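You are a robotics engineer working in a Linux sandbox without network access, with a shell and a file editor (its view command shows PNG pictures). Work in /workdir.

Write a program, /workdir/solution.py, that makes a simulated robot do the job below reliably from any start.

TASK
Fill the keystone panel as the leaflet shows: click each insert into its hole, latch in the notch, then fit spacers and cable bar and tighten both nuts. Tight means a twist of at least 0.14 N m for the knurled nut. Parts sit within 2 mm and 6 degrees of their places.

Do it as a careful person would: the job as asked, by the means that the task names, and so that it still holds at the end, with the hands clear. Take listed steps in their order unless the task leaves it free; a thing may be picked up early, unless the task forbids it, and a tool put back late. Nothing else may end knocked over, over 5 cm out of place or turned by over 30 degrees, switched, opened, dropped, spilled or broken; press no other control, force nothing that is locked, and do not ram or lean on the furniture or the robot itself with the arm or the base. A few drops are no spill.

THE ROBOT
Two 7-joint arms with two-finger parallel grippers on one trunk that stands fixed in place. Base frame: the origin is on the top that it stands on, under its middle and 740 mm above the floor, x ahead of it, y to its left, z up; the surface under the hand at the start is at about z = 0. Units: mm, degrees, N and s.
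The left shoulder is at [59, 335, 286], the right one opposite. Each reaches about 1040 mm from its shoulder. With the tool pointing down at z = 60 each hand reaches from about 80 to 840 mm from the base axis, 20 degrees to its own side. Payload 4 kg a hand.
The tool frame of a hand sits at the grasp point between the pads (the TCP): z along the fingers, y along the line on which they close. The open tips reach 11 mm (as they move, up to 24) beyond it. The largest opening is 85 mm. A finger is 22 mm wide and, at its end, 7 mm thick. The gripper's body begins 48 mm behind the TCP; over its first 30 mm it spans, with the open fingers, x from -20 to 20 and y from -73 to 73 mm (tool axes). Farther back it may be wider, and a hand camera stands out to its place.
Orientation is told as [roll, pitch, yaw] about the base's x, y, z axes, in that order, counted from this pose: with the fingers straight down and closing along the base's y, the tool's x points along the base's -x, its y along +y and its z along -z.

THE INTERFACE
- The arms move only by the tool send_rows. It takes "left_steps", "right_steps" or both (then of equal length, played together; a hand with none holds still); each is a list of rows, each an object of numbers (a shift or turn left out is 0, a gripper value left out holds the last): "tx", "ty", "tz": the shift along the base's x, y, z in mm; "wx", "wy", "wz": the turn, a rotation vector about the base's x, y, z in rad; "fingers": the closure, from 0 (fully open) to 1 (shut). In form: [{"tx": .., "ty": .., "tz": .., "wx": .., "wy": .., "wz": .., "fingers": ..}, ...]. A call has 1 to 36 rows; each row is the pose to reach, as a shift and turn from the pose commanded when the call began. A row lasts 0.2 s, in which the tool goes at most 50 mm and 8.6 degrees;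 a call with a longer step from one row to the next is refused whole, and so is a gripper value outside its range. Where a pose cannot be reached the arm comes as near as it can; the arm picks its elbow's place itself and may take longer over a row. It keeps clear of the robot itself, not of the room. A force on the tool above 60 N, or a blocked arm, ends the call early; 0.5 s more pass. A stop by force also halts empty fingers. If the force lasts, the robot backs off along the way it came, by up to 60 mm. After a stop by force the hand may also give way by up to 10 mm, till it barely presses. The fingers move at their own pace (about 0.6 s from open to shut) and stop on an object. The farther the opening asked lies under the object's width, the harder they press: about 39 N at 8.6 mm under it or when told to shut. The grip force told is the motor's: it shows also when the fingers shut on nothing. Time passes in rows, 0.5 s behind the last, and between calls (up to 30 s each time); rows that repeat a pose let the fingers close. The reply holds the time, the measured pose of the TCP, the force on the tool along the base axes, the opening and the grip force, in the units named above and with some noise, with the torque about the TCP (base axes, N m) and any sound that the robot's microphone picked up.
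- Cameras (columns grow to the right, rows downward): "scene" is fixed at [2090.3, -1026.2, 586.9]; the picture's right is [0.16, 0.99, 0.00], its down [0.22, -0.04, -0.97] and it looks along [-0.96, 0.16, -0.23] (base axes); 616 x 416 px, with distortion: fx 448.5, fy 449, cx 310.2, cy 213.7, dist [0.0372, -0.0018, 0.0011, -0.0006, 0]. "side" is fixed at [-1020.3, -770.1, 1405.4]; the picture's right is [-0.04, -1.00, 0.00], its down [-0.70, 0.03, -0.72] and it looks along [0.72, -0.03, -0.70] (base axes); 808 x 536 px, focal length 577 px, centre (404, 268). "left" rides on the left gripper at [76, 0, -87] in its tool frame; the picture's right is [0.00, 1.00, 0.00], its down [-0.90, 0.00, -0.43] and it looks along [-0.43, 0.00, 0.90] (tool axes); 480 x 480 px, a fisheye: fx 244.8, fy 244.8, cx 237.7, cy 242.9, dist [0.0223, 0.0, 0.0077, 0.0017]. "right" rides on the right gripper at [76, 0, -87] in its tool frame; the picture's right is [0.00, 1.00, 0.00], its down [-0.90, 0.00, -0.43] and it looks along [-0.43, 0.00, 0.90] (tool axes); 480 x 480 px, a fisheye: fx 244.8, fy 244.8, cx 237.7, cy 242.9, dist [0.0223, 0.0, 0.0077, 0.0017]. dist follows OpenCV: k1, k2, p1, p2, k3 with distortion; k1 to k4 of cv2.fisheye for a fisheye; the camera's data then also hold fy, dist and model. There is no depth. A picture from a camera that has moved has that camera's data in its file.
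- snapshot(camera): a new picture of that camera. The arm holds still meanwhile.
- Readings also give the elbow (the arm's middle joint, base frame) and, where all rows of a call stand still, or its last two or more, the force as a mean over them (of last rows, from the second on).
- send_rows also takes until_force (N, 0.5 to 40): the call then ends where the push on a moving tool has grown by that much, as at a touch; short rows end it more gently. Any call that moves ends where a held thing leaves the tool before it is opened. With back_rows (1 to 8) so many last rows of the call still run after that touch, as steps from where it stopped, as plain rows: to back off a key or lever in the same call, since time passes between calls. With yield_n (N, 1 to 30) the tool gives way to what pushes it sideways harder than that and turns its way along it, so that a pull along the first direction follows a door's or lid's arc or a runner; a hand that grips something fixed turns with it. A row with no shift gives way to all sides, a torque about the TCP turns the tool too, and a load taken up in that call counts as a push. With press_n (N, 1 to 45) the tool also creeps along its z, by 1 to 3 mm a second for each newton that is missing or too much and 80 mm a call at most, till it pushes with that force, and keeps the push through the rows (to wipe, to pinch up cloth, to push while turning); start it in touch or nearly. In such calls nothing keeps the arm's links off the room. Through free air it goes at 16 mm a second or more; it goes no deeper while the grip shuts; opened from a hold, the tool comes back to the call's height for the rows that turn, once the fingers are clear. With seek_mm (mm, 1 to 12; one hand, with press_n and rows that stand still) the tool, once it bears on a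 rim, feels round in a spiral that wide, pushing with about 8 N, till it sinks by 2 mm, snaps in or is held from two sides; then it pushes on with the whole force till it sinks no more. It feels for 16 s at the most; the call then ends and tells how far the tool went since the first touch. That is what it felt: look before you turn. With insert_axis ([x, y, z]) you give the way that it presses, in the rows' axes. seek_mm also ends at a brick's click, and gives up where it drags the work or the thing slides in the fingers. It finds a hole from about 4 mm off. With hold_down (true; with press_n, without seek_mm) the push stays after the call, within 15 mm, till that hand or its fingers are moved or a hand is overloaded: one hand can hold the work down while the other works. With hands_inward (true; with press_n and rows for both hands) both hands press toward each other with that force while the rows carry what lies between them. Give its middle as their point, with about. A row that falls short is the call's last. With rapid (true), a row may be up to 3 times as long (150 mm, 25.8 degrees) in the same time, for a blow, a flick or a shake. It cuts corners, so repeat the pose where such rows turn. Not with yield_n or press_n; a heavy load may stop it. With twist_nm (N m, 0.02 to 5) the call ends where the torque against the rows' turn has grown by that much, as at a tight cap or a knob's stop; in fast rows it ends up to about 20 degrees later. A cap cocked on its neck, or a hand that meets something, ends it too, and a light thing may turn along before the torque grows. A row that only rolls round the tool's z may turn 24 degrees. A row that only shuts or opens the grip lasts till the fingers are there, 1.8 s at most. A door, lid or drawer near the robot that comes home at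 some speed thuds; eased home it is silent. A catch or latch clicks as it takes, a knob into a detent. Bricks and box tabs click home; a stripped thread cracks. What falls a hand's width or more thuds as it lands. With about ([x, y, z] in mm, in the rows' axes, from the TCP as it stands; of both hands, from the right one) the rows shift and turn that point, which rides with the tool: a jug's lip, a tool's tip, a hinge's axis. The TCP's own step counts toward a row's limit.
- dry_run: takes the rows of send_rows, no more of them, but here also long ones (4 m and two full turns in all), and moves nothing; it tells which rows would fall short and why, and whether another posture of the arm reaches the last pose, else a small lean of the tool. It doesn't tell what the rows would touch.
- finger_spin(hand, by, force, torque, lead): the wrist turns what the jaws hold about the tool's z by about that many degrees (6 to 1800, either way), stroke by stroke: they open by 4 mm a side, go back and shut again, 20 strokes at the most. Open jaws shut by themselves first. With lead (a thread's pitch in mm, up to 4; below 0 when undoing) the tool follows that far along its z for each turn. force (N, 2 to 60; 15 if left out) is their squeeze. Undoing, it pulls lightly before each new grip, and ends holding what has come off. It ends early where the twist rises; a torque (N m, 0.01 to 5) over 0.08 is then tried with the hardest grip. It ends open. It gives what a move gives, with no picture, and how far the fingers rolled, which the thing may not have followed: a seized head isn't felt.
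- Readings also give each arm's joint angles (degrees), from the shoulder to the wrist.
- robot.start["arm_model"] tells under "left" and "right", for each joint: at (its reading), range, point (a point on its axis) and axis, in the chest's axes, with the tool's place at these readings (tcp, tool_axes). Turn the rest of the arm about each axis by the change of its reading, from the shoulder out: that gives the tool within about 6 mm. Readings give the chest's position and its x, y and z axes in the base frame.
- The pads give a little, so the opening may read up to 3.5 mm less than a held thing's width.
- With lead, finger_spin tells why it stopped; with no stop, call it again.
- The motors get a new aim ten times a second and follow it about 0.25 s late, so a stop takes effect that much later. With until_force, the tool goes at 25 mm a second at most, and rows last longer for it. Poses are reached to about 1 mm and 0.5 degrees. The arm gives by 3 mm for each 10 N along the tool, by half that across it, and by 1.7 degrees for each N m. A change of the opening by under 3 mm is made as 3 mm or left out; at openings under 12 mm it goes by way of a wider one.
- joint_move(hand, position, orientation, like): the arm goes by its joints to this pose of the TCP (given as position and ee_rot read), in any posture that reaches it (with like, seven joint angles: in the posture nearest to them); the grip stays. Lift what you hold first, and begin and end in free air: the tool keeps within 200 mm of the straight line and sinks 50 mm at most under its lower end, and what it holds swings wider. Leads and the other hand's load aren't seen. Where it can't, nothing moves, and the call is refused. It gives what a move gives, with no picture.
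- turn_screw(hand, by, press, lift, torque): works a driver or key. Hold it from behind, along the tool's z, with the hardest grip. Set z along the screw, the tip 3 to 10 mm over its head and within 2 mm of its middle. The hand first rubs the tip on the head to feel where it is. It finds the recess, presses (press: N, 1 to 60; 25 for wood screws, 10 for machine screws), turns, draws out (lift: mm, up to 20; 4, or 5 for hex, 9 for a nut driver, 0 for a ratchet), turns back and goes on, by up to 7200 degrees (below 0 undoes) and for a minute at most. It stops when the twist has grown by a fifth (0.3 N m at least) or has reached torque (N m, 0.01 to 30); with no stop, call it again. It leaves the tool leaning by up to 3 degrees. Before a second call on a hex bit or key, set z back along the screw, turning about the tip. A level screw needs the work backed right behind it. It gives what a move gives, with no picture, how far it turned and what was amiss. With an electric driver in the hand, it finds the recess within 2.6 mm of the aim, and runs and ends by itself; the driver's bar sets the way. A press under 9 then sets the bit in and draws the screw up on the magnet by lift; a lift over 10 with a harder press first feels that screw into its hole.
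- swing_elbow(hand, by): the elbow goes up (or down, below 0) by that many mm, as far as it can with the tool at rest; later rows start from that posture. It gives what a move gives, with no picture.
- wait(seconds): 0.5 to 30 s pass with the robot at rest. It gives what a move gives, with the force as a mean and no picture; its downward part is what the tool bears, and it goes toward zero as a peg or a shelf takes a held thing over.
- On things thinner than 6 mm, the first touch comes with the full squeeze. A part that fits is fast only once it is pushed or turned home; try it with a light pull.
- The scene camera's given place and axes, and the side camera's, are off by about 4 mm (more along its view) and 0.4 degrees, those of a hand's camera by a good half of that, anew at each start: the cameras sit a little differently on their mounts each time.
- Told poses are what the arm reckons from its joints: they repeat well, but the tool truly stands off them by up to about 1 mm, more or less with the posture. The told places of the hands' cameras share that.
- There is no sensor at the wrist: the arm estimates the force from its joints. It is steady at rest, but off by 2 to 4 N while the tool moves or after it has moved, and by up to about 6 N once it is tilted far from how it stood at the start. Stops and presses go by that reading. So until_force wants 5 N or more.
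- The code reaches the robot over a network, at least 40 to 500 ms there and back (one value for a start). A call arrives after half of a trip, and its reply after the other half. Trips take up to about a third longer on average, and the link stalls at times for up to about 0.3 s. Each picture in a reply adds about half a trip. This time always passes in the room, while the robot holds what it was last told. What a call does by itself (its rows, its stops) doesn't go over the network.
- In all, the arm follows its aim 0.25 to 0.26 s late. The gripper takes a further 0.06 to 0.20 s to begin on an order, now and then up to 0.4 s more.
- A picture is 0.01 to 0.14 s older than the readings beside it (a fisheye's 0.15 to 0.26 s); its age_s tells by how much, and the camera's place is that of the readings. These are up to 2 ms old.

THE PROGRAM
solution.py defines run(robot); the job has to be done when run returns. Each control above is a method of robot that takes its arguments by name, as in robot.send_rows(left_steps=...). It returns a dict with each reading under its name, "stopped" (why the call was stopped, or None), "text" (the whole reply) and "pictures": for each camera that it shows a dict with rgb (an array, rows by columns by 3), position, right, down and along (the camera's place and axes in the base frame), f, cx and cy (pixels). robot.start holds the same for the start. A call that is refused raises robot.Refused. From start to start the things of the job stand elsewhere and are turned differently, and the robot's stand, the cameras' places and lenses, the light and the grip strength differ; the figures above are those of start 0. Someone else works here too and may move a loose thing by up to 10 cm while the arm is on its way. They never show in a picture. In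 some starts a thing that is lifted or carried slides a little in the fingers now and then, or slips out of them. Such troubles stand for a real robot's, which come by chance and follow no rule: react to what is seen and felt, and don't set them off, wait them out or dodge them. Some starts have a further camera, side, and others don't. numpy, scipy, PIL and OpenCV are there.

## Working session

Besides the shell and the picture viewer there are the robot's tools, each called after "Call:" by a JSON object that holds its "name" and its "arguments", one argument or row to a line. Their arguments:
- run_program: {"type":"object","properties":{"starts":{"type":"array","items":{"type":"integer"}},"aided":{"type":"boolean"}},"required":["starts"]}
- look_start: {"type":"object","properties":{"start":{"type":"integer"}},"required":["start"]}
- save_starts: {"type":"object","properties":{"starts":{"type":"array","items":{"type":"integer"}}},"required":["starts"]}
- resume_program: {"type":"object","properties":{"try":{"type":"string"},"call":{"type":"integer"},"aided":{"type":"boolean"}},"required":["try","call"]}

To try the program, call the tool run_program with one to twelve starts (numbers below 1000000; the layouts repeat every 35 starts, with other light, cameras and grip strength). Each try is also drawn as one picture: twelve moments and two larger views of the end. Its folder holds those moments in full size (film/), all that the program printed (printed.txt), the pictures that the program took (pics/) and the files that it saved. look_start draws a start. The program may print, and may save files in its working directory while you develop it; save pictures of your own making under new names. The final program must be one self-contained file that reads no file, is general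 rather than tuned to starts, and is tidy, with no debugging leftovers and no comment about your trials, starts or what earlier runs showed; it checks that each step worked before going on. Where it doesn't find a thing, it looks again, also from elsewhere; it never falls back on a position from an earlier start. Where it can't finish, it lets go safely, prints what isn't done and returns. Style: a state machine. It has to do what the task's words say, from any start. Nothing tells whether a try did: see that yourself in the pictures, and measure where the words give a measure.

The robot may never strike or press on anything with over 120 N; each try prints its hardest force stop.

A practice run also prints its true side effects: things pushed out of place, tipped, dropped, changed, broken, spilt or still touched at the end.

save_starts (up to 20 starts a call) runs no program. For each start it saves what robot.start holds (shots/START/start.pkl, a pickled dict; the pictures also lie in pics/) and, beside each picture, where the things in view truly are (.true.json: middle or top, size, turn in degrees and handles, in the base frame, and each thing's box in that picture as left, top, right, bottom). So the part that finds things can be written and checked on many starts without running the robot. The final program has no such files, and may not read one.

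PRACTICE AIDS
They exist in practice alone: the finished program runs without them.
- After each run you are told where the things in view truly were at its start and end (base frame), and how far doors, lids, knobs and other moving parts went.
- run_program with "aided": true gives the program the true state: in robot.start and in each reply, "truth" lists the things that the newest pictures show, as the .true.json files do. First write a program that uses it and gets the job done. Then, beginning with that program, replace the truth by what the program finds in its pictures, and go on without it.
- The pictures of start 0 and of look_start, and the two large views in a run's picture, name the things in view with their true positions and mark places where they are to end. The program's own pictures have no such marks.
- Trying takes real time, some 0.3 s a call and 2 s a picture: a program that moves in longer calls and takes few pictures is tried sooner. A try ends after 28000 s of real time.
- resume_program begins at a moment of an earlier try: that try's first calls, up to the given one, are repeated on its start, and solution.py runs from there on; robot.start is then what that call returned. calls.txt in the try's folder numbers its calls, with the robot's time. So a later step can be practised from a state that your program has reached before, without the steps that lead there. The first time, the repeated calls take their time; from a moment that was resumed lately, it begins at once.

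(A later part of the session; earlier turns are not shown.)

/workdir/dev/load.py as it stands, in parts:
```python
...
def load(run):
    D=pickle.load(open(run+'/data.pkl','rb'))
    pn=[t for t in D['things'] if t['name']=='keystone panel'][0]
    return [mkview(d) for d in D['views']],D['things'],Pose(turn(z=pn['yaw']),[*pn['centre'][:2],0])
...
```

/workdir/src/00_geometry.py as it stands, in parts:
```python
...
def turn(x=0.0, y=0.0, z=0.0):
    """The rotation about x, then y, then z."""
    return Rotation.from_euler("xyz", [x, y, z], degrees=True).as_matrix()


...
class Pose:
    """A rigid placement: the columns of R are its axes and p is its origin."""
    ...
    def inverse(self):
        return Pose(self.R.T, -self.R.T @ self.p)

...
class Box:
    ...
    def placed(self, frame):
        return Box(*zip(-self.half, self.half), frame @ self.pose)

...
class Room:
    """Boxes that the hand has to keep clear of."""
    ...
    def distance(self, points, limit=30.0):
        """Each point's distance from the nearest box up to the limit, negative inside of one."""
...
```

```bash
cd /workdir; cat src/26_parts.py src/28_survey.py src/40_arm.py
```

```text
# ---------------------------------------------------------------- telling how a part lies

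class Patch:
    """A square of a view round a point, seen straight on, with the gains of a shape's paints."""

    def __init__(self, view, shape, point, size, step):
        self.shape, self.eye, self.point, self.step = shape, view.camera.p, point, step
        sight = unit(point - self.eye)
        right = unit(np.cross(view.camera.R[:, 1], sight))
        self.axes = np.array([np.cross(sight, right), right])
        steps = np.arange(-(size // (2 * step)), size // (2 * step) + 1) * step
        points = point + grid(steps, steps).reshape(len(steps), -1, 2) @ self.axes
        self.rays = unit(points - self.eye)
        self.gains, _ = view.gains(points, shape.palette)

    def paints(self, pose, border=0):
        rays = self.rays[border:len(self.rays) - border, border:len(self.rays) - border]
        faces = self.shape.cast(pose.inverse(self.eye), rays.reshape(-1, 3) @ pose.R)[1]
        return self.shape.paints_at(pose)[faces].reshape(rays.shape[:2])

    def gain(self, pose):
        """The summed gain of the posed shape, and the area that it covers."""
        paints = self.paints(pose)
        return (sum(gain[paints == paint].sum() for paint, gain in self.gains.items()) * self.step ** 2,
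                np.sum(paints != "") * self.step ** 2)

    def shifted_gains(self, pose, shifts, border):
        """The summed gain of the posed shape for each of the shifts."""
        paints = self.paints(pose, border)
        total = sum(cv2.matchTemplate(gain.astype(np.float32), np.float32(paints == paint), cv2.TM_CCORR)
                    for paint, gain in self.gains.items())
        return pick(total, np.clip(border + shifts @ self.axes[::-1].T / self.step, 0, 2 * border)) * self.step ** 2


def attitudes(kind, leaning):
    """The ways that a part can rest on level ground, or lean on something."""
    if kind.is_round:
        tilts = (25, 65, 115, 150) if leaning else (0, 46, 90, 180) if kind is NUT_KIND else (0, 90)
        return [turn(y=tilt, z=yaw) for tilt in tilts for yaw in (range(0, 360, 20) if tilt % 180 else [0])]
    if leaning:
        lies = [(tilt, roll) for tilt in (25, 58, 122, 155) for roll in (0, 90, 180, 270)] \
            + [(90, roll) for roll in range(30, 360, 30) if roll % 90]
    else:
        lies = [(0, 0), (180, 0), (90, 0), (90, 90), (90, 180), (90, 270)]
    return [turn(y=tilt, z=yaw) @ turn(z=roll) for tilt, roll in lies for yaw in range(0, 360, 20)]


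def drop(kind, attitude):
    """How high a part's middle is above its lowest point."""
    return -((kind.shape.points - kind.middle) @ attitude[2]).min()


def about_middle(kind, attitude, middle):
    return Pose(attitude, middle - attitude @ kind.middle)


@dataclass
class Sighting:
    pose: Pose
    score: float
    edges: float
    fill: float
    lead: float = np.inf


def first_guesses(views, kind, spot, panel, leaning, count):
    """The poses near the spot in which the part's colours best match the views."""
    step, border = 1.6, 9
    size = np.linalg.norm(kind.size) + 2 * border * step
    patches = [Patch(view, kind.shape, spot, size, step) for view in views]
    places = spot + grid(np.arange(-12, 12.1, 1.5), np.arange(-12, 12.1, 1.5), [0])
    levels = sorted(set(ground_height(panel, spot + grid((-16, 0, 16), (-16, 0, 16), [0]))))
    if leaning:
        levels = np.unique(np.r_[levels, levels[0] + 4])
    guesses = []
    for attitude in attitudes(kind, leaning):
        middles = np.vstack([places * [1, 1, 0] + UP * (level + drop(kind, attitude)) for level in levels])
        pose = about_middle(kind, attitude, spot)
        gains = sum(patch.shifted_gains(pose, middles - spot, border) for patch in patches)
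        guesses.append((gains.max(), about_middle(kind, attitude, middles[gains.argmax()])))
    chosen = []
    for _, pose in sorted(guesses, key=lambda guess: -guess[0]):
        if len(chosen) < count and all(difference(kind, pose, other) > 28 for other in chosen):
            chosen.append(pose)
    return chosen


def difference(kind, a, b):
    """The angle between two poses of a part, apart from what its symmetry hides."""
    if not kind.is_round:
        return a.angle_to(b)
    angle = angle_between(a.R[:, 2], b.R[:, 2])
    return min(angle, 180 - angle) if kind is SPACER_KIND else angle


def judge(views, kind, pose, patches, screens):
    gain, area = np.sum([patch.gain(pose) for patch in patches], axis=0)
    edges, _ = edge_support(views, kind.shape, pose, screens)
    return Sighting(pose, gain / len(views) + 600 * edges, edges, gain / max(area, 1))


def fit_part(views, kind, pose, spreads, reaches=(7, 4, 3), screens=None):
    return fit(views, kind.shape, pose, spreads, reaches, screens, pivot=kind.middle)


RESTING, FREE = (4, 4, 0.6, 1.5, 1.5, 15), (4, 4, 4, 15, 15, 15)


def identify(views, kind, spot, panel, screens=None, count=6):
    """How a part near the spot lies, and by what score that leads the next best reading of the views."""
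    sightings = []
    for leaning in (False, True):
        poses = first_guesses(views, kind, spot, panel, leaning, count)
        if not leaning:
            patches = [Patch(view, kind.shape, poses[0](kind.middle), np.linalg.norm(kind.size) + 12, 0.8)
                       for view in views]
        for pose in poses:
            pose = fit_part(views, kind, pose, FREE if leaning else RESTING, screens=screens)
            sightings.append(judge(views, kind, pose, patches, screens))
        best = max(sightings, key=lambda sighting: sighting.score)
        freed = fit_part(views, kind, best.pose, FREE, screens=screens)
        sightings.append(judge(views, kind, freed, patches, screens))
        if freed.angle_to(best.pose) < 7 and best.edges > 0.33 and best.fill > 0.3:
            break
    best = max(sightings, key=lambda sighting: sighting.score)
    rivals = [other.score for other in sightings if difference(kind, best.pose, other.pose) > 25]
    return replace(best, lead=best.score - max(rivals, default=0))


# ---------------------------------------------------------------- finding the parts

def paint_maps(views, panel, places, paints, heights):
    """For each paint: how strongly the views agree that it stands over each of the places."""
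    ground, maps = ground_height(panel, places)[..., None] * UP, {}
    for height in heights:
        points = places + ground + height * UP
        sums, weights = {paint: 0.0 for paint in paints}, 0.05
        for view in views:
            offsets = view.camera.p - points
            weight = np.clip(2.2 - np.hypot(offsets[..., 0], offsets[..., 1]) / offsets[..., 2] * 1.5, 0, 1)
            near = weight > 0
            if near.any():
                gains, seen = view.gains(points[near], paints)
                weight[near] *= seen
                weights = weights + weight
                for paint in paints:
                    spread = np.zeros(weight.shape)
                    spread[near] = gains[paint]
                    sums[paint] = sums[paint] + spread * weight
        for paint in paints:
            blurred = cv2.GaussianBlur((sums[paint] - 0.05) / weights, (0, 0), 1.5)
            maps[paint] = np.maximum(maps.get(paint, -np.inf), blurred)
    return maps


def peaks(strength, places, count):
    """The places of the highest peaks, at least 20 mm apart."""
    strength, found = strength.copy(), []
    while len(found) < count and strength.max() > 0.1:
        found.append(places.reshape(-1, 3)[strength.argmax()])
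        strength[np.linalg.norm(places - found[-1], axis=-1) < 20] = -np.inf
    return found


# ---------------------------------------------------------------- the arms

FINGERS_DOWN = np.diag([-1.0, 1.0, -1.0])
UPPER_ARM, FOREARM, HAND_LENGTH = 421.0, 314.0, 309.0
SHOULDERS = {"right": np.array([59.0, -335.0, 286.0]), "left": np.array([59.0, 335.0, 286.0])}
HAND_BODY = [Box((-20, 20), (-75, 75), (-100, -48)), Box((-38, 38), (-38, 38), (-260, -90)),
             Box((-48, 48), (-48, 48), (-355, -260)), Box((-60, -35), (-25, 25), (-125, -80)),
             Box((62, 101), (-17, 17), (-122, -84)), Box((30, 86), (-47, 47), (-168, -140))]
HAND_BODY_SKIN = np.vstack([box.skin(max(13, box.half.min() * 0.7)) for box in HAND_BODY])


class Trouble(Exception):
    """A step did not go as planned."""


def tool_axes(stances):
    yaw, tilt = np.radians(stances[..., 3]), np.radians(stances[..., 4])
    ahead = np.stack([-np.cos(yaw), -np.sin(yaw), 0 * yaw], -1)
    across = np.stack([-np.sin(yaw), np.cos(yaw), 0 * yaw], -1)
    cos, sin = np.cos(tilt)[..., None], np.sin(tilt)[..., None]
    return np.stack([cos * ahead + sin * UP, across, sin * ahead - cos * UP], -1)


def tool_pose(stance):
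    return Pose(tool_axes(stance), stance[:3])


def raised(stance, by):
    return stance + np.array([0, 0, by, 0, 0])


class Hand:
    """Points on a hand with a given opening and load, each with the margin that it needs."""

    def __init__(self, gap, load=()):
        fingers = zip(finger_boxes(gap, tip_length(gap - 16)), np.repeat([4, 6, 9, 14], 2), np.repeat([0, 0.5, 3, 6], 2))
        groups = [(HAND_BODY_SKIN, 10.0)] + [(box.skin(6), 0.0) for box in load] \
            + [(box.skin(spacing), margin) for box, spacing, margin in fingers]
        self.points = np.vstack([points for points, _ in groups])
        self.margins = np.concatenate([np.full(len(points), margin) for points, margin in groups])

    def clearance(self, room, stances):
        """How far the hand stays from the room at each stance, beyond its margins."""
        stances = np.atleast_2d(stances)
        points = self.points @ tool_axes(stances).transpose(0, 2, 1) + stances[:, None, :3]
        return (room.distance(points) - self.margins).min(1)


def wrist_of(side, stances):
    """The wrist's place, counted from the shoulder."""
    return stances[..., :3] - HAND_LENGTH * tool_axes(stances)[..., 2] - SHOULDERS[side]


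def winding(side, stances):
    """How far the hand is turned from having its camera on the side away from the shoulder."""
    return wrap(stances[..., 3] - heading(wrist_of(side, stances)) - 180)


def strain(side, stances):
    """How awkward the stances are with the elbow up: 0 when easy, infinite when out of reach."""
    wrist, axes = wrist_of(side, stances), tool_axes(stances)
    length, bearing = np.linalg.norm(wrist, axis=-1), np.radians(heading(wrist))
    slope = np.arcsin(wrist[..., 2] / length) - np.arccos(
        np.clip((FOREARM ** 2 + length ** 2 - UPPER_ARM ** 2) / (2 * FOREARM * length), -1, 1))
    forearm = np.stack([np.cos(slope) * np.cos(bearing), np.cos(slope) * np.sin(bearing), np.sin(slope)], -1)
    bend, hinge = angle_between(forearm, axes[..., 2]), np.cross(forearm, axes[..., 2])
    forearm_roll = angle_between(hinge, np.stack([-np.sin(bearing), np.cos(bearing), 0 * bearing], -1))
    hand_roll = np.maximum(angle_between(hinge, -axes[..., 1]), np.abs(winding(side, stances)))
    total = 0.0
    for value, easy, limit in ((length, 640, 718), (-length, -340, -268), (bend, 90, 113), (-bend, -30, -8),
                               (forearm_roll, 60, 125), (hand_roll, 125, 168),
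                               (-np.hypot(wrist[..., 0], wrist[..., 1]), -260, -150)):
        total = total + np.where(value > limit, np.inf, np.maximum((value - easy) / (limit - easy), 0) ** 2)
    return total


def subdivided(stances, shift, angle):
    """The way through the stances in steps of at most that shift and angle, without its start."""
    steps = []
    for a, b in zip(stances, stances[1:]):
        size = max(np.linalg.norm((b - a)[:3]) / shift, np.linalg.norm((b - a)[3:]) / angle)
        if size > 1e-6:
            steps.extend(np.linspace(a, b, int(np.ceil(size)) + 1)[1:])
    return np.array(steps or [stances[-1]])


class Arm:
    """One arm with its gripper and camera."""

    def __init__(self, robot, side):
        self.robot, self.side, self.reply = robot, side, robot.start
        self.mount, self.calibrated, self.load = CAMERA_MOUNT, False, []
        self.camera_offset = told_camera(robot.start["pictures"][side]).p - self.tool(CAMERA_MOUNT.p)

    def reading(self, name):
        return np.asarray(self.reply[f"{self.side}_{name}"], float)

    @property
    def tool(self):
        return Pose(turn(*self.reading("ee_rot")) @ FINGERS_DOWN, self.reading("position"))

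    @property
    def gap(self):
        return float(self.reading("finger_gap"))

    @property
    def stance(self):
        tool = self.tool
        return np.r_[tool.p, heading(tool.R[:, 1]) - 90, np.degrees(np.arctan2(tool.R[2, 0], -tool.R[2, 2]))]

    @property
    def wound(self):
        """The present winding; the joints tell on which side of half a turn it lies."""
        joints = self.reading("joint angles")
        rolled = (joints[4] + joints[6]) * (1 if self.side == "right" else -1)
        return rolled + wrap(winding(self.side, self.stance) - rolled)

    def look(self):
        picture = self.robot.snapshot(camera=self.side)["pictures"][self.side]
        tool = told_camera(picture) @ CAMERA_MOUNT.inverse
        return View(picture, Pose(tool.R, tool.p - self.camera_offset), self.mount, self.gap)

    def rows(self, stances):
        tool = self.tool
        turns = Rotation.from_matrix(tool_axes(stances) @ tool.R.T).as_rotvec()
        for last, this in zip(turns, turns[1:]):
            axis = unit(this)
            this += axis * 2 * np.pi * np.round((last - this) @ axis / (2 * np.pi))
        return [dict(zip(("tx", "ty", "tz", "wx", "wy", "wz"), map(float, row)))
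                for row in np.hstack([stances[:, :3] - tool.p, turns])]

    def send(self, rows, **options):
        """Plays the rows and tells why they were stopped, if they were."""
        self.reply = self.robot.send_rows(**{f"{self.side}_steps": rows}, **options)
        return self.reply["stopped"]

    def set_gap(self, gap):
        self.send([{"fingers": float(np.clip(1 - gap / OPEN_GAP, 0, 1))}])

    def reaches(self, way):
        """Asks the robot whether the arm can follow the way from where it is."""
        way = subdivided([self.stance + [0, 0, 0, 360 * np.round((way[0][3] - self.stance[3]) / 360), 0], *way],
                         120, 20)
        way = way[np.unique(np.linspace(len(way) - 1, 0, 36).round().astype(int))]
        try:
            return "short" not in self.robot.dry_run(**{f"{self.side}_steps": self.rows(way)})["text"]
        except self.robot.Refused:
            return False

    def ways(self, start, wound, goal, hand, room):
        """Yields clear ways between two stances, the lowest first. The wrist never winds past its stop."""
        wrists = wrist_of(self.side, start), wrist_of(self.side, goal)
        bearings, radii = [heading(w) for w in wrists], [np.hypot(*w[:2]) for w in wrists]
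        goal = goal.copy()
        goal[3] = start[3] + winding(self.side, goal) - wound + bearings[1] - bearings[0]
        share = np.linspace(0, 1, 7)
        straight = start + share[:, None] * (goal - start)
        swung, bearing = straight.copy(), np.radians(np.interp(share, (0, 1), bearings))
        swung[:, :2] += np.interp(share, (0, 1), radii)[:, None] * np.c_[np.cos(bearing), np.sin(bearing)] \
            - wrist_of(self.side, straight)[:, :2]
        needed = min(8.0, hand.clearance(room, [start, goal]).min() - 0.5)
        for height, middle in itertools.product((0, 100, 125, 150, 190, 250, 340, 420), (straight, swung)):
            middle = middle.copy()
            middle[:, 2] = np.maximum(middle[:, 2], height)
            way = subdivided([start, *middle, goal], 15, 6)
            lengths = np.linalg.norm(wrist_of(self.side, way), axis=1)
            crossing = way[way[:, 2] >= height - 1e-6]
            if lengths.min() > 262 and lengths.max() < 722 and hand.clearance(room, way).min() > needed \
                    and hand.clearance(room, crossing).min() > (8 if height else needed):
                yield way

    def way_to(self, goal, room):
        """A clear way to the stance that the arm can follow, or None."""
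        ways = self.ways(self.stance, self.wound, goal, Hand(self.gap, self.load), room)
        return next((way for way in itertools.islice(ways, 3) if self.reaches(way)), None)

    def follow(self, way):
        """Goes along a way through free air and comes to rest at its end."""
        start = self.stance
        start[3] += 360 * np.round((way[0][3] - start[3]) / 360)
        points = np.vstack([start, way])
        steps = np.diff(points, axis=0)
        effort = np.r_[0, np.cumsum(np.maximum(np.linalg.norm(steps[:, :3], axis=1) / (28 if self.load else 40),
                                               np.linalg.norm(steps[:, 3:], axis=1) / 7.5) + 1e-9)]
        marks = np.r_[np.linspace(0, effort[-1], int(np.ceil(effort[-1])) + 1)[1:], effort[-1]]
        stances = np.column_stack([np.interp(marks, effort, column) for column in points.T])
        for part in np.array_split(stances, int(np.ceil(len(stances) / 22))):
            if self.send(self.rows(part)):
                raise Trouble(f"the {self.side} arm was stopped: {self.reply['stopped']}")
        if np.linalg.norm(self.tool.p - way[-1][:3]) > 5 or self.tool.angle_to(tool_pose(way[-1])) > 3:
            raise Trouble(f"the {self.side} arm fell short of its aim")

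    def go(self, goal, room):
        way = self.way_to(goal, room)
        if way is None:
            raise Trouble(f"the {self.side} arm has no clear way")
        self.follow(way)

    def park(self, room):
        """Swings the arm out to its own side."""
        bearing = 45 if self.side == "left" else -70
        place = SHOULDERS[self.side] + turn(z=bearing) @ [400, 0, 45]
        self.go(np.r_[place, bearing + 180 + np.clip(self.wound, -120, 120), 0], room)

    def look_at(self, target, room, distance, direction=UP, slack=1.0, screens=None):
        """Takes a picture of the target from about that distance and direction, or gives None."""
        yaw, tilt, up, aside, far = grid(np.arange(0, 360, 15), (-25, -12, 0, 15, 30, 45), (-2, -16, -30),
                                         (-28, -14, 0, 14, 28), distance * np.array([0.85, 1, 1.2, 1.5, 2])).T
        stances = np.column_stack([np.zeros((len(yaw), 3)), yaw, tilt])
        axes = tool_axes(stances)
        sight = unit(np.column_stack([np.tan(np.radians(aside)), np.tan(np.radians(up)), np.ones(len(up))]))
        sight = np.einsum("nij,nj->ni", axes, sight @ self.mount.R.T)
        eyes = target - sight * far[:, None]
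        stances[:, :3] = eyes - axes @ self.mount.p
        cost = strain(self.side, stances) + (angle_between(-sight, direction) / (14 * slack)) ** 2 \
            + 4 * np.abs(np.log(far / distance)) + (np.hypot(up, aside) / 50) ** 2 \
            + np.abs(winding(self.side, stances) - self.wound) / 70 + np.abs(tilt - self.stance[4]) / 70
        hand, asked = Hand(self.gap, self.load), 0
        for k in np.argsort(cost)[:min(600, np.isfinite(cost).sum())]:
            line = target - sight[k] * np.arange(30, far[k], 4.0)[:, None]
            if (screens or room).distance(line).min() < 3 or hand.clearance(room, stances[k])[0] < 10:
                continue
            way = self.way_to(stances[k], room)
            if way is not None:
                self.follow(way)
                return self.look()
            asked += 1
            if asked > 8:
                break
        return None
```

```bash
cd /workdir; cat dev/load.py dev/collect.py; ls dev runs
```

```text
import pickle,glob,time,sys,os,numpy as np,cv2
def source(pat='0123'):
    return ''.join(open(f).read() for f in sorted(glob.glob('/workdir/src/*.py')) if os.path.basename(f)[0] in pat)
exec(compile(source('0123456789'),'solution','exec'))
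def mkview(d,mount=CAMERA_MOUNT):
    pic=dict(rgb=cv2.imdecode(d['rgb'],1),f=d['focal'][0],fy=d['focal'][1],cx=d['centre'][0],cy=d['centre'][1],dist=d['bend'][:4][::-1])
    v=View(pic,Pose(d['R'],d['p']),mount,d['gap']);v.info=d;v.tag=d['tag'];return v
def load(run):
    D=pickle.load(open(run+'/data.pkl','rb'))
    pn=[t for t in D['things'] if t['name']=='keystone panel'][0]
    return [mkview(d) for d in D['views']],D['things'],Pose(turn(z=pn['yaw']),[*pn['centre'][:2],0])
RUNS=sorted(glob.glob('/workdir/runs/015_start*'),key=lambda s:int(s.split('start')[1]))
def sheet(ims,n,name='m'):
    h=max(i.shape[0] for i in ims);w=max(i.shape[1] for i in ims)
    ims=[np.pad(i if i.ndim==3 else np.dstack([i]*3),((0,h-i.shape[0]+2),(0,w-i.shape[1]+2),(0,0))) for i in ims]
    while len(ims)%n: ims.append(np.zeros_like(ims[0]))
    cv2.imwrite(f'/workdir/pics/{name}.png',np.vstack([np.hstack(ims[i:i+n]) for i in range(0,len(ims),n)])[...,::-1].astype(np.uint8))
def label(im,t,c=(255,255,0),y=12):
    im=np.ascontiguousarray(im);cv2.putText(im,str(t),(2,y),0,.4,c,1,cv2.LINE_AA);return im
def crop(v,target,mm=70,n=140):
    a=unit(target-v.camera.p);r=unit(v.camera.R[:,0]-a*(v.camera.R[:,0]@a));d=np.cross(a,r)
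    s=(np.arange(n)-n/2)*mm/n
    uv=v.project(target+s[None,:,None]*r+s[:,None,None]*d).astype(np.float32)
    return cv2.remap(v.rgb,uv[...,0],uv[...,1],cv2.INTER_CUBIC)
np.set_printoptions(precision=2,suppress=True,linewidth=200)
def loadc(run):
    V,T,P=load(run);c=pickle.load(open('/workdir/dev/cal.pkl','rb'))[run]
    m,q=Pose(c[0],c[1]),Pose(c[2],c[3])
    for v in V: v.mount=m;v.balanced(q)
    return V,T,q
def overlay(v,shape,pose,target=None,mm=60,n=180,screens=None,dots=True):
    target=pose(shape.points.mean(0)) if target is None else target
    im=crop(v,target,mm,n);eye=v.camera.p
    a=unit(target-eye);r=unit(v.camera.R[:,0]-a*(v.camera.R[:,0]@a));d=np.cross(a,r);L=np.linalg.norm(target-eye)
    pts,_,_,w=shape.outline(pose,eye);q=pts-eye;q=q*(L/(q@a))[:,None]
    uv=np.c_[q@r,q@d]*n/mm+n/2
    for (x,y),ww in zip(uv,w):
        if dots: cv2.circle(im,(int(x*16),int(y*16)),10,(0,255,255) if ww>.5 else (255,0,255),-1,cv2.LINE_AA,4)
    return im


import pickle, time
def run(robot):
    arms={s:Arm(robot,s) for s in ('right','left')}
    out=[]
    truth={}
    def note(tag,v,**kw):
        if v is None: print('NO VIEW',tag,kw.get('centre_true'),end=';');return
        out.append(dict(tag=tag,rgb=cv2.imencode('.png',v.rgb)[1],R=v.tool.R,p=v.tool.p,gap=v.gap,focal=v.focal,centre=v.centre,bend=v.bend,**kw))
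    things=robot.start['truth'];things=things['things'] if isinstance(things,dict) else things
    things=things+[t for c in ('scene','left') for t in (lambda r:r['things'] if isinstance(r,dict) else r)(robot.snapshot(camera=c)['truth']) if t['name'] not in [u['name'] for u in things]]
    pn=[t for t in things if t['name']=='keystone panel'][0]
    panel=Pose(turn(z=pn['yaw']),[*pn['centre'][:2],0])
    loose=[t for t in things if t['name'] in('panel jack','coax coupler','blanking insert','knurled nut','bar spacer')]
    bar=Box((-122,122),(128,144),(23,29),panel)
    def boxes(ts): return [Box((-16,16),(-16,16),(0,t['foot_top_z'][1]),Pose(p=[*t['centre'][:2],0])) for t in ts]
    for a in arms.values(): a.follow(np.array([np.r_[a.stance[:2],max(320,a.stance[2]),a.stance[3:]]]))
    high=Room(ROBOT_BOXES+[Box((-2000,2000),(-2000,2000),(0,280))])
    R,L=arms['right'],arms['left']
    L.park(high)
    note('high',R.look())
    R.go(np.array([400,-200,320,-90.,0]),high);note('high',R.look())
    blind=Room(fixed_boxes(panel)+[Box((-400,400),(-150,170),(0,70),panel)])
    def d(az,off): return panel.R@turn(z=az)@np.array([np.sin(np.radians(off)),0,np.cos(np.radians(off))])
    t0=time.process_time()
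    note('panel',R.look_at(panel([0,0,24]),blind,220,screens=Room(fixed_boxes(panel))))
    for x,y in ((-280,-40),(-140,-40),(0,-40),(140,-40),(280,-40),(280,100),(140,100),(0,100),(-140,100),(-280,100)):
        note('survey',R.look_at(panel([x,y,14]),blind,230,slack=.6,screens=Room(fixed_boxes(panel))))
    room=Room(fixed_boxes(panel)+[bar]+boxes(loose))
    for i,t in enumerate(sorted(loose,key=lambda t:panel.inverse(t['centre'])[0])):
        c=np.array(t['centre']);o=Room(fixed_boxes(panel)+[bar]+boxes([u for u in loose if u is not t])+[Box((-8,8),(-8,8),(0,t['foot_top_z'][1]-5),Pose(p=[*c[:2],0]))])
        for az,off in ((0,25),(180,25),(-90,40),(90,25)):
            note('part',R.look_at(c,o,125,d(az,off)),centre_true=c,name=t['name'])
    for x,yaw in ((-60,-180),(0,-180),(60,-180),(60,-90),(-60,-90),(-40,-10),(50,-10)):
        s=np.r_[panel([x,0,100]),panel.yaw+yaw,0]
        s[:3]-=tool_axes(s)[:,0]*30
        w=R.way_to(s,room) if np.isfinite(strain('right',s)) else None
        if w is not None: R.follow(w);note('cal',R.look())
    print('cpu',time.process_time()-t0,len(out))
    pickle.dump(dict(views=out,things=things),open('data.pkl','wb'))
dev:
ba.py
base.py
cal.pkl
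collect.py
e1.py
e2.py
e3.py
e4.py
e5.py
e6.py
e7.py
e8.py
e9.py
geo.py
load.py
mount2.npy
parts.pkl
show.py
stats.py
t_panel.py
t_parts.py
t_survey.py
tri.py

runs:
003_start2
004_start2
005_start2
006_start2
007_start2
008_start2
009_start2
010_start2
011_start10
011_start16
012_start0
013_start35
013_start42
013_start49
014_start42
014_start49
015_start100
015_start104
015_start74
015_start76
015_start77
015_start80
015_start84
015_start86
015_start90
015_start92
015_start94
015_start95
016_start74
```

```bash
cd /workdir; head -c 9000 summ.txt; echo; cat summ.py; cat shots/0/pics/000_right.true.json | head -c 2500
```

```text
== 0 ['scene', 'right', 'left', 'side'] [500.8, 209.5, 260.7] [474.0, -266.9, 254.5] [-0.1, 0.1, 0.2] [0.0, 0.0, -0.3] [-0.0, 0.1, 285.7]
    bar spacer [295, -22, 34] [14, 14, 40] 97 0 
    bar spacer [521, -56, 34] [14, 14, 40] -178 0 
    blanking insert [310, -153, 9] [17, 21, 22] -54 90 
    cable bar [370, 36, 26] [244, 16, 6] 0 0 
    coax coupler [398, -26, 31] [17, 21, 34] -5 0 
    keystone panel [370, -100, 41] [254, 44, 54] 0 0 
    keystone panel leaflet [357, 178, 133] [420, 193, 265] -1 0 
    knurled nut [491, -186, 8] [20, 20, 15] 101 0 
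    knurled nut [527, -25, 22] [20, 20, 15] 179 0 
    panel jack [55, -123, 9] [17, 21, 34] -136 90 
    panel jack [173, 0, 23] [17, 21, 34] 107 90 
    panel jack [178, -194, 9] [17, 21, 34] -28 90 
    panel jack [230, -26, 31] [17, 21, 34] 12 0 
    panel jack [542, 37, 23] [17, 21, 34] -103 90 
    panel jack [606, -100, 23] [17, 21, 34] -150 90 
    panel work board [370, -38, 14] [580, 200, 28] 0 0 
== 1 ['scene', 'right', 'left', 'side'] [435.7, 146.3, 354.2] [382.1, -256.4, 359.7] [0.0, 0.0, 0.0] [0.0, -0.1, 0.0] [-0.1, 0.2, 285.8]
    bar spacer [593, -161, 6] [14, 14, 40] 180 90 
    bar spacer [792, -85, 20] [14, 14, 40] -179 0 
    blanking insert [303, -206, 9] [17, 21, 22] 54 90 
    cable bar [470, 36, 26] [244, 16, 6] 0 0 
    coax coupler [498, -26, 31] [17, 21, 34] -5 0 
    keystone panel [470, -100, 41] [254, 44, 54] 0 0 
    keystone panel leaflet [473, 188, 133] [420, 193, 265] -2 0 
    knurled nut [703, -170, 8] [20, 20, 15] 73 0 
    knurled nut [790, -13, 8] [20, 20, 15] -179 0 
    panel jack [195, 21, 23] [17, 21, 34] 179 90 
    panel jack [243, 16, 23] [17, 21, 34] 152 90 
    panel jack [272, -98, 23] [17, 21, 34] 101 90 
    panel jack [330, -26, 31] [17, 21, 34] 12 0 
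    panel jack [413, -25, 23] [17, 21, 34] 110 90 
    panel jack [748, 18, 23] [17, 21, 34] -30 90 
    panel work board [470, -38, 14] [580, 200, 28] 0 0 
== 2 ['scene', 'right', 'left', 'side'] [453.3, 77.9, 306.8] [480.0, -255.2, 281.0] [0.0, 0.0, 0.0] [0.0, -0.1, -0.1] [-0.1, 0.1, 285.9]
    bar spacer [383, -172, 20] [14, 14, 40] -6 0 
    bar spacer [755, -130, 34] [14, 14, 40] -53 0 
    blanking insert [125, -103, 9] [17, 21, 22] -129 90 
    cable bar [470, 36, 26] [244, 16, 6] 0 0 
    coax coupler [498, -26, 31] [17, 21, 34] -5 0 
    keystone panel [470, -100, 41] [254, 44, 54] 0 0 
    keystone panel leaflet [470, 193, 133] [420, 193, 265] -1 0 
    knurled nut [647, -12, 22] [20, 20, 15] -130 0 
    knurled nut [771, 24, 8] [20, 20, 15] 77 0 
    panel jack [204, -171, 9] [17, 21, 34] -152 90 
    panel jack [241, 41, 23] [17, 21, 34] -168 90 
    panel jack [316, 30, 23] [17, 21, 34] -120 90 
    panel jack [330, -26, 31] [17, 21, 34] 12 0 
    panel jack [422, -160, 9] [17, 21, 34] 46 90 
    panel jack [694, 32, 23] [17, 21, 34] -110 90 
    panel work board [470, -38, 14] [580, 200, 28] 0 0 
== 3 ['scene', 'right', 'left', 'side'] [435.0, 148.0, 319.2] [468.8, -275.0, 325.5] [0.0, 0.0, -0.1] [0.0, 0.0, 0.0] [0.1, 0.0, 285.8]
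    bar spacer [520, -191, 20] [14, 14, 40] 25 0 
    bar spacer [664, -146, 20] [14, 14, 40] -15 0 
    blanking insert [562, -189, 9] [17, 21, 22] -49 90 
    cable bar [470, 36, 26] [244, 16, 6] 0 0 
    coax coupler [498, -26, 31] [17, 21, 34] -5 0 
    keystone panel [470, -100, 41] [254, 44, 54] 0 0 
    keystone panel leaflet [466, 190, 133] [420, 193, 265] -4 0 
    knurled nut [714, -36, 22] [20, 20, 15] -174 0 
    knurled nut [793, -94, 8] [20, 20, 15] 38 0 
    panel jack [146, -61, 9] [17, 21, 34] 119 90 
    panel jack [207, -166, 9] [17, 21, 34] -43 90 
    panel jack [276, -10, 23] [17, 21, 34] 116 90 
    panel jack [330, -26, 31] [17, 21, 34] 12 0 
    panel jack [678, 31, 23] [17, 21, 34] -59 90 
    panel jack [721, -80, 23] [17, 21, 34] -92 90 
    panel work board [470, -38, 14] [580, 200, 28] 0 0 
== 4 ['scene', 'right', 'left', 'side'] [451.1, 88.7, 270.5] [402.4, -223.3, 277.6] [0.0, 0.0, 0.0] [0.1, 0.0, -0.2] [-0.1, 0.2, 285.7]
    bar spacer [551, -200, 20] [14, 14, 40] 29 0 
    bar spacer [606, -159, 6] [14, 14, 40] -177 90 
    blanking insert [179, -197, 9] [17, 21, 22] -49 90 
    cable bar [420, 36, 26] [244, 16, 6] 0 0 
    coax coupler [448, -26, 31] [17, 21, 34] -5 0 
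    keystone panel [420, -100, 41] [254, 44, 54] 0 0 
    keystone panel leaflet [391, 197, 133] [420, 193, 265] 5 0 
    knurled nut [699, -188, 8] [20, 20, 15] -169 0 
    knurled nut [770, -19, 8] [20, 20, 15] -61 0 
    panel jack [143, -89, 23] [17, 21, 34] 80 90 
    panel jack [197, -149, 17] [17, 21, 34] -90 121 
    panel jack [260, 42, 23] [17, 21, 34] 16 90 
    panel jack [280, -26, 31] [17, 21, 34] 12 0 
    panel jack [630, 10, 23] [17, 21, 34] 92 90 
    panel jack [760, -58, 9] [17, 21, 34] 19 90 
    panel work board [420, -38, 14] [580, 200, 28] 0 0 
== 5 ['scene', 'right', 'left', 'side'] [454.2, 68.6, 283.4] [371.6, -270.9, 349.6] [0.0, 0.0, 0.0] [0.0, -0.1, 0.1] [-0.1, -0.1, 285.7]
    bar spacer [695, -53, 34] [14, 14, 40] 82 0 
    bar spacer [741, 7, 20] [14, 14, 40] -112 0 
    blanking insert [160, -18, 23] [17, 21, 22] 73 90 
    cable bar [420, 36, 26] [244, 16, 6] 0 0 
    coax coupler [448, -26, 31] [17, 21, 34] -5 0 
    keystone panel [420, -100, 41] [254, 44, 54] 0 0 
    keystone panel leaflet [401, 190, 133] [420, 193, 265] -1 0 
    knurled nut [601, -183, 8] [20, 20, 15] -23 0 
    knurled nut [665, 49, 22] [20, 20, 15] 177 0 
    panel jack [245, 3, 23] [17, 21, 34] 171 90 
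    panel jack [280, -26, 31] [17, 21, 34] 12 0 
    panel jack [362, -199, 9] [17, 21, 34] 11 90 
    panel jack [502, -168, 9] [17, 21, 34] -35 90 
    panel jack [643, 7, 23] [17, 21, 34] -22 90 
    panel jack [683, -155, 15] [17, 21, 34] -58 116 
    panel work board [420, -38, 14] [580, 200, 28] 0 0 
== 6 ['scene', 'right', 'left', 'side'] [436.1, 144.7, 269.9] [459.8, -289.3, 316.5] [0.0, 0.0, -0.1] [0.0, 0.0, 0.1] [-0.0, -0.1, 285.9]
    bar spacer [623, 50, 34] [14, 14, 40] -95 0 
    bar spacer [738, 53, 34] [14, 14, 40] -135 0 
    blanking insert [549, -1, 23] [17, 21, 22] 90 90 
    cable bar [470, 36, 26] [244, 16, 6] 0 0 
    coax coupler [498, -26, 31] [17, 21, 34] -5 0 
    keystone panel [470, -100, 41] [254, 44, 54] 0 0 
    keystone panel leaflet [432, 177, 133] [420, 193, 265] -1 0 
    knurled nut [646, -163, 8] [20, 20, 15] 168 0 
    knurled nut [700, -148, 9] [20, 20, 15] -151 46 
    panel jack [127, -111, 9] [17, 21, 34] 35 90 
    panel jack [188, -36, 23] [17, 21, 34] 177 90 
    panel jack [330, -26, 31] [17, 21, 34] 12 0 
    panel jack [413, -210, 9] [17, 21, 34] -16 90 
    panel jack [675, -1, 23] [17, 21, 34] -114 90 
    panel jack [714, -7, 23] [17, 21, 34] -141 90 
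    panel work board [470, -38, 14] [580, 200, 28] 0 0 
== 7 ['scene', 'right', 'left', 'side'] [450.8, 90.8, 286.5] [477.4, -258.2, 251.7] [0.0, 0.0, 0.0] [0.1, 0.0, 0.1] [0.0, 0.0, 285.8]
    bar spacer [449, -10, 34] [14, 14, 40] -110 0 
    bar spacer [719, -13, 20] [14, 14, 40] 96 0 
    blanking insert [63, -12, 11] [17, 21, 22] 150 180 
    cable bar [370, 36, 26] [244, 16, 6] 0 0 
    coax coupler [398, -26, 31] [17, 21, 34] -5 0 
    keystone panel [370, -100, 41] [254, 44, 54] 0 0 
    keystone panel leaflet [370, 170, 133] [420, 193, 265] 0 0 
    knurled nut [641, 5, 22] [20, 20, 15] -153 0 
    knurled nut [714, -75, 8] [20, 20, 15] -70 0 
    panel jack [124, 47, 23] [17, 21, 34] 130 90 
    panel jack [197, 24, 23] [17, 21, 34] -169 90 
    panel jack [213, -162, 9] [17, 21, 34] 135 90 
    panel jack [230, -26, 31] [17, 21, 34] 12 0 
    panel jack [438, -173, 9] [17, 21, 34] -28 90 
    panel jack [484, -16, 23] [17, 21, 34] 0 90 
    panel work board [370, -38, 14] [580, 200, 28] 0 0 
== 8 ['scene', 'right', 'left', 'side'] [439.3, 134.5, 342.9] [484.3, -246.4, 267.6] [0.0, 0.0, -0.1] [0.0, 0.0, -0.1] [0.0, -0.0, 285.9]
    bar spacer [577, -157, 20] [14, 14, 40] 77 0 
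    bar spacer [615, -38, 34] [14, 14, 40] -78 0 
    blanking insert [109, -76, 9] [17, 21, 22] -76 90 
    cable bar [420, 36, 26] [244, 16, 6] 0 0 
    coax coupler [448, -26, 31] [17, 21, 34] -5 0 
    keystone panel [420, -100, 41] [254, 44, 54] 0 0 
    keystone panel leaflet [395, 184, 133] [420, 193, 265] -1 0 
    knurled nut [637, -189, 8] [20, 20, 15] -40 0 
    knurled nut [653, -41, 22] [20, 20, 15] -105 0 
    panel jack [159, 26, 23] [17, 21, 34] -48 90 
    panel jack [181, -163, 10] [17, 21, 34] -148 90 
    panel jack [241, 15, 23] [17, 21, 34] -116 90 
    panel jack [280, -26, 31] [17, 21, 34] 12 0 
    panel jack [483, -157, 9] [17, 21, 34] 4 90 
    panel jack [727, -37, 9] [17, 21, 34] 68 90 
    panel work board [420, -38, 14] [580, 200, 28] 0 0 
== 9 ['scene', 'right', 'left', 'side'] [435.5, 149.3, 310.1] [476.1, -262.3, 267.1] [-0.1, -0.1, 0.3] [0.0, 0.0, 0.0] [-0.1, 0.0, 285.7]
    bar spacer [627, -74, 34] [14, 14, 40] 166 0 
    bar spacer [797, -88, 20] [14, 14, 40] -22 0 
    blanking insert [219, -21, 23] [17, 21, 22] 65 9
import json,glob,pickle,sys
for s in range(35):
    th={}
    for f in glob.glob(f'shots/{s}/pics/*.true.json'):
        for t in json.load(open(f))['things']:
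            th[(t['name'],tuple(t['centre']))]=t
    st=pickle.load(open(f'shots/{s}/start.pkl','rb'))
    print('==',s,list(st['pictures']),st['left_position'],st['right_position'],st['left_ee_rot'],st['right_ee_rot'],st['chest position'])
    for k in sorted(th):
        t=th[k]
        extra={a:b for a,b in t.items() if a not in('name','centre','size','yaw','tilt','foot_top_z','box')}
        print('   ',t['name'],[int(x) for x in t['centre']],[int(x) for x in t['size']],int(t['yaw']),t['tilt'],extra or '')
{"time_s": 0.0, "things": [{"name": "bar spacer", "centre": [295.0, -22.0, 34.0], "size": [14.0, 14.0, 40.0], "yaw": 97.0, "tilt": 0, "foot_top_z": [14.0, 54.0], "box": [400, 61, 436, 92]}, {"name": "bar spacer", "centre": [521.0, -56.0, 34.0], "size": [14.0, 14.0, 40.0], "yaw": -178.0, "tilt": 0, "foot_top_z": [14.0, 54.0], "box": [370, 219, 390, 237]}, {"name": "cable bar", "centre": [370.0, 36.0, 26.0], "size": [244.0, 16.0, 6.0], "yaw": 0.0, "tilt": 0, "foot_top_z": [23.0, 29.0], "box": [386, 37, 482, 216]}, {"name": "panel jack", "centre": [542.0, 37.0, 23.0], "size": [17.0, 21.0, 34.0], "yaw": -103.0, "tilt": 90, "foot_top_z": [14.0, 31.0], "box": [407, 229, 428, 245]}, {"name": "panel jack", "centre": [178.0, -194.0, 9.0], "size": [17.0, 21.0, 34.0], "yaw": -28.0, "tilt": 90, "foot_top_z": [0.0, 17.0], "box": [278, -34, 313, -2]}, {"name": "panel jack", "centre": [230.0, -26.0, 31.0], "size": [17.0, 21.0, 34.0], "yaw": 12.0, "tilt": 0, "foot_top_z": [14.0, 48.0], "box": [392, 13, 437, 53]}, {"name": "coax coupler", "centre": [398.0, -26.0, 31.0], "size": [17.0, 21.0, 34.0], "yaw": -5.0, "tilt": 0, "foot_top_z": [14.0, 48.0], "box": [396, 139, 420, 156]}, {"name": "panel jack", "centre": [55.0, -123.0, 9.0], "size": [17.0, 21.0, 34.0], "yaw": -136.0, "tilt":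 90, "foot_top_z": [0.0, 17.0]}, {"name": "panel jack", "centre": [606.0, -100.0, 23.0], "size": [17.0, 21.0, 34.0], "yaw": -150.0, "tilt": 90, "foot_top_z": [14.0, 31.0], "box": [332, 262, 352, 283]}, {"name": "panel jack", "centre": [173.0, 0.0, 23.0], "size": [17.0, 21.0, 34.0], "yaw": 107.0, "tilt": 90, "foot_top_z": [14.0, 31.0], "box": [400, -15, 447, 27]}, {"name": "blanking insert", "centre": [310.0, -153.0, 9.0], "size": [17.0, 21.0, 22.0], "yaw": -54.0, "tilt": 90, "foot_top_z": [0.0, 17.0], "box": [312, 58, 339, 84]}, {"name": "knurled nut", "centre": [491.0, -186.0, 8.0], "size": [20.0, 20.0, 15.0], "yaw": 101.0, "tilt": 0, "foot_top_z": [0.0, 15.0], "box": [289, 193, 304, 209]}, {"name": "knurled nut", "centre": [527.0, -25.0, 22.0], "size": [20.0, 20.0, 15.0], "yaw": 179.0, "tilt": 0, "foot_top_z": [14.0, 29.0], "box": [387, 222, 398, 236]}, {"name": "keystone panel leaflet", "centre": [357.0, 178.0, 133.0], "size": [420.0, 193.0, 265.0], "yaw": -1.0, "tilt": 0, "foot_top_z": [0.0, 265.0], "box": [359, -33, 526, 319]}, {"name": "keystone panel", "centre": [370.0, -100.0, 41.0], "size": [254.0, 44.0, 54.0], "yaw": 0.0, "tilt": 0, "foot_top_z": [14.0, 68.0], "box": [312, 13, 423, 214]}
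```

View /workdir/start0/pics/000_right.png

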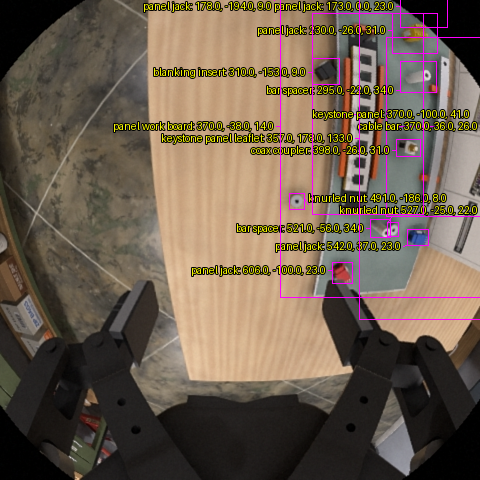

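```bash
cd /workdir; cat > dev/odd.py <<'E'
import json,glob,numpy as np,collections
exec(open('dev/load.py').read())
cnt=collections.Counter()
for s in range(35):
    th={}
    for f in glob.glob(f'shots/{s}/pics/*.true.json'):
        for t in json.load(open(f))['things']: th[(t['name'],tuple(t['centre']))]=t
    T=list(th.values());pn=[t for t in T if t['name']=='keystone panel'][0]
    P=Pose(turn(z=pn['yaw']),[*pn['centre'][:2],0])
    L=[t for t in T if t['name'] in('panel jack','coax coupler','blanking insert','knurled nut','bar spacer')]
    room=Room([b.placed(P) for b in HOLDER+PANEL+PEGS+[LEAFLET,Box((-122,122),(128,144),(23,29))]]+ROBOT_BOXES)
    out=[]
    for t in L:
        c=np.array(t['centre']);q=P.inverse(c);h=round(t['foot_top_z'][1]-t['foot_top_z'][0])
        cnt[t['name'],t['tilt'],h]+=1
        nn=min(np.linalg.norm((c-np.array(u['centre']))[:2]) for u in L if u is not t)
        fx=room.distance(c,100)
        e=Room([BOARD.placed(P)]).distance(np.r_[c[:2],7],100)
        flags=[]
        if t['tilt'] not in(0,90) or (t['name'] in('knurled nut','bar spacer') and t['tilt']): flags.append(f"tilt{t['tilt']}")
        if nn<42: flags.append(f'nn{nn:.0f}')
        if fx<32: flags.append(f'fix{fx:.0f}')
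        if c[2]<21 and 0<e<20 and t['foot_top_z'][0]<5: flags.append(f'edge{e:.0f}')
        if c[0]>780 : flags.append('far')
        if np.hypot(*c[:2])<170: flags.append('mast')
        if flags: out.append(f"{t['name'].split()[-1]}({q[0]:.0f},{q[1]:.0f},{q[2]:.0f})y{t['yaw']-pn['yaw']:.0f}:"+','.join(flags))
    print(s,len(L),pn['centre'][:2],pn['yaw'],' '.join(out))
print(sorted(cnt.items()))
E
python dev/odd.py
```

```text
0 12 [370.0, -100.0] 0.0 spacer(151,44,34)y-178:nn32 jack(-315,-23,9)y-136:mast jack(236,0,23)y-150:fix9 insert(-60,-53,9)y-54:fix24,edge15 nut(157,75,22)y179:nn32
1 12 [470.0, -100.0] 0.0 spacer(123,-61,6)y180:tilt90 spacer(322,15,20)y-179:far nut(320,87,8)y-179:far
2 12 [470.0, -100.0] 0.0 spacer(-87,-72,20)y-6:nn41 jack(-48,-60,9)y46:nn41,fix31 insert(-345,-3,9)y-129:mast nut(301,124,8)y77:edge11
3 12 [470.0, -100.0] 0.0 spacer(194,-46,20)y-15:edge8 jack(251,20,23)y-92:fix27 jack(-324,39,9)y119:mast nut(323,6,8)y38:far
4 12 [420.0, -100.0] 0.0 spacer(186,-59,6)y-177:tilt90 jack(340,42,9)y19:nn40 jack(-277,11,23)y80:mast jack(-223,-49,17)y-90:tilt121,edge11 nut(350,81,8)y-61:nn40
5 12 [420.0, -100.0] 0.0 jack(263,-55,15)y-58:tilt116,edge17 insert(-260,82,23)y73:mast nut(245,149,22)y177:fix29
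6 12 [470.0, -100.0] 0.0 spacer(153,150,34)y-95:fix31 jack(-343,-11,9)y35:mast jack(244,93,23)y-141:nn39 jack(205,99,23)y-114:nn39 insert(79,99,23)y90:fix18 nut(230,-48,9)y-151:tilt46,edge10
7 12 [370.0, -100.0] 0.0 spacer(79,90,34)y-110:nn36,fix29 jack(-246,147,23)y130:fix29,mast jack(114,84,23)y0:nn36 insert(-307,88,11)y150:tilt180,fix-9,edge17,mast
8 12 [420.0, -100.0] 0.0 spacer(195,62,34)y-78:nn38 spacer(157,-57,20)y77:edge19 jack(63,-57,9)y4:fix28,edge19 jack(307,63,9)y68:edge17 jack(-261,126,23)y-48:mast insert(-311,24,9)y-76:mast nut(233,59,22)y-105:nn38
9 12 [470.0, -100.0] 0.0 spacer(157,26,34)y166:nn38,fix27 spacer(327,12,20)y-22:nn40,far jack(149,63,23)y-163:nn38 nut(319,51,8)y33:nn40,far nut(176,-49,8)y-74:edge11
10 12 [470.0, -100.0] 0.0 jack(336,58,9)y39:far insert(-287,-55,9)y-100:edge17 nut(328,118,8)y170:tilt180,far
11 12 [470.0, -100.0] 0.0 spacer(311,73,6)y96:tilt90,far jack(-298,0,18)y-178:tilt118,edge8 nut(163,-51,8)y-81:edge13
12 12 [470.0, -100.0] 0.0 spacer(104,-51,20)y127:fix29,edge13 spacer(309,37,20)y-127:edge19 jack(255,-51,17)y-102:tilt125,nn40,edge13 jack(-41,-56,14)y-77:tilt74,fix27,edge18 jack(-201,-65,10)y26:tilt92 jack(218,-66,9)y-85:nn40
13 12 [470.0, -100.0] 0.0 spacer(78,91,34)y67:fix28 spacer(326,12,20)y126:far insert(-73,48,23)y145:fix19Traceback (most recent call last):
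  File "/workdir/dev/odd.py", line 8, in <module>
    T=list(th.values());pn=[t for t in T if t['name']=='keystone panel'][0]
                           ~~~~~~~~~~~~~~~~~~~~~~~~~~~~~~~~~~~~~~~~~~~~~^^^
IndexError: list index out of range
```

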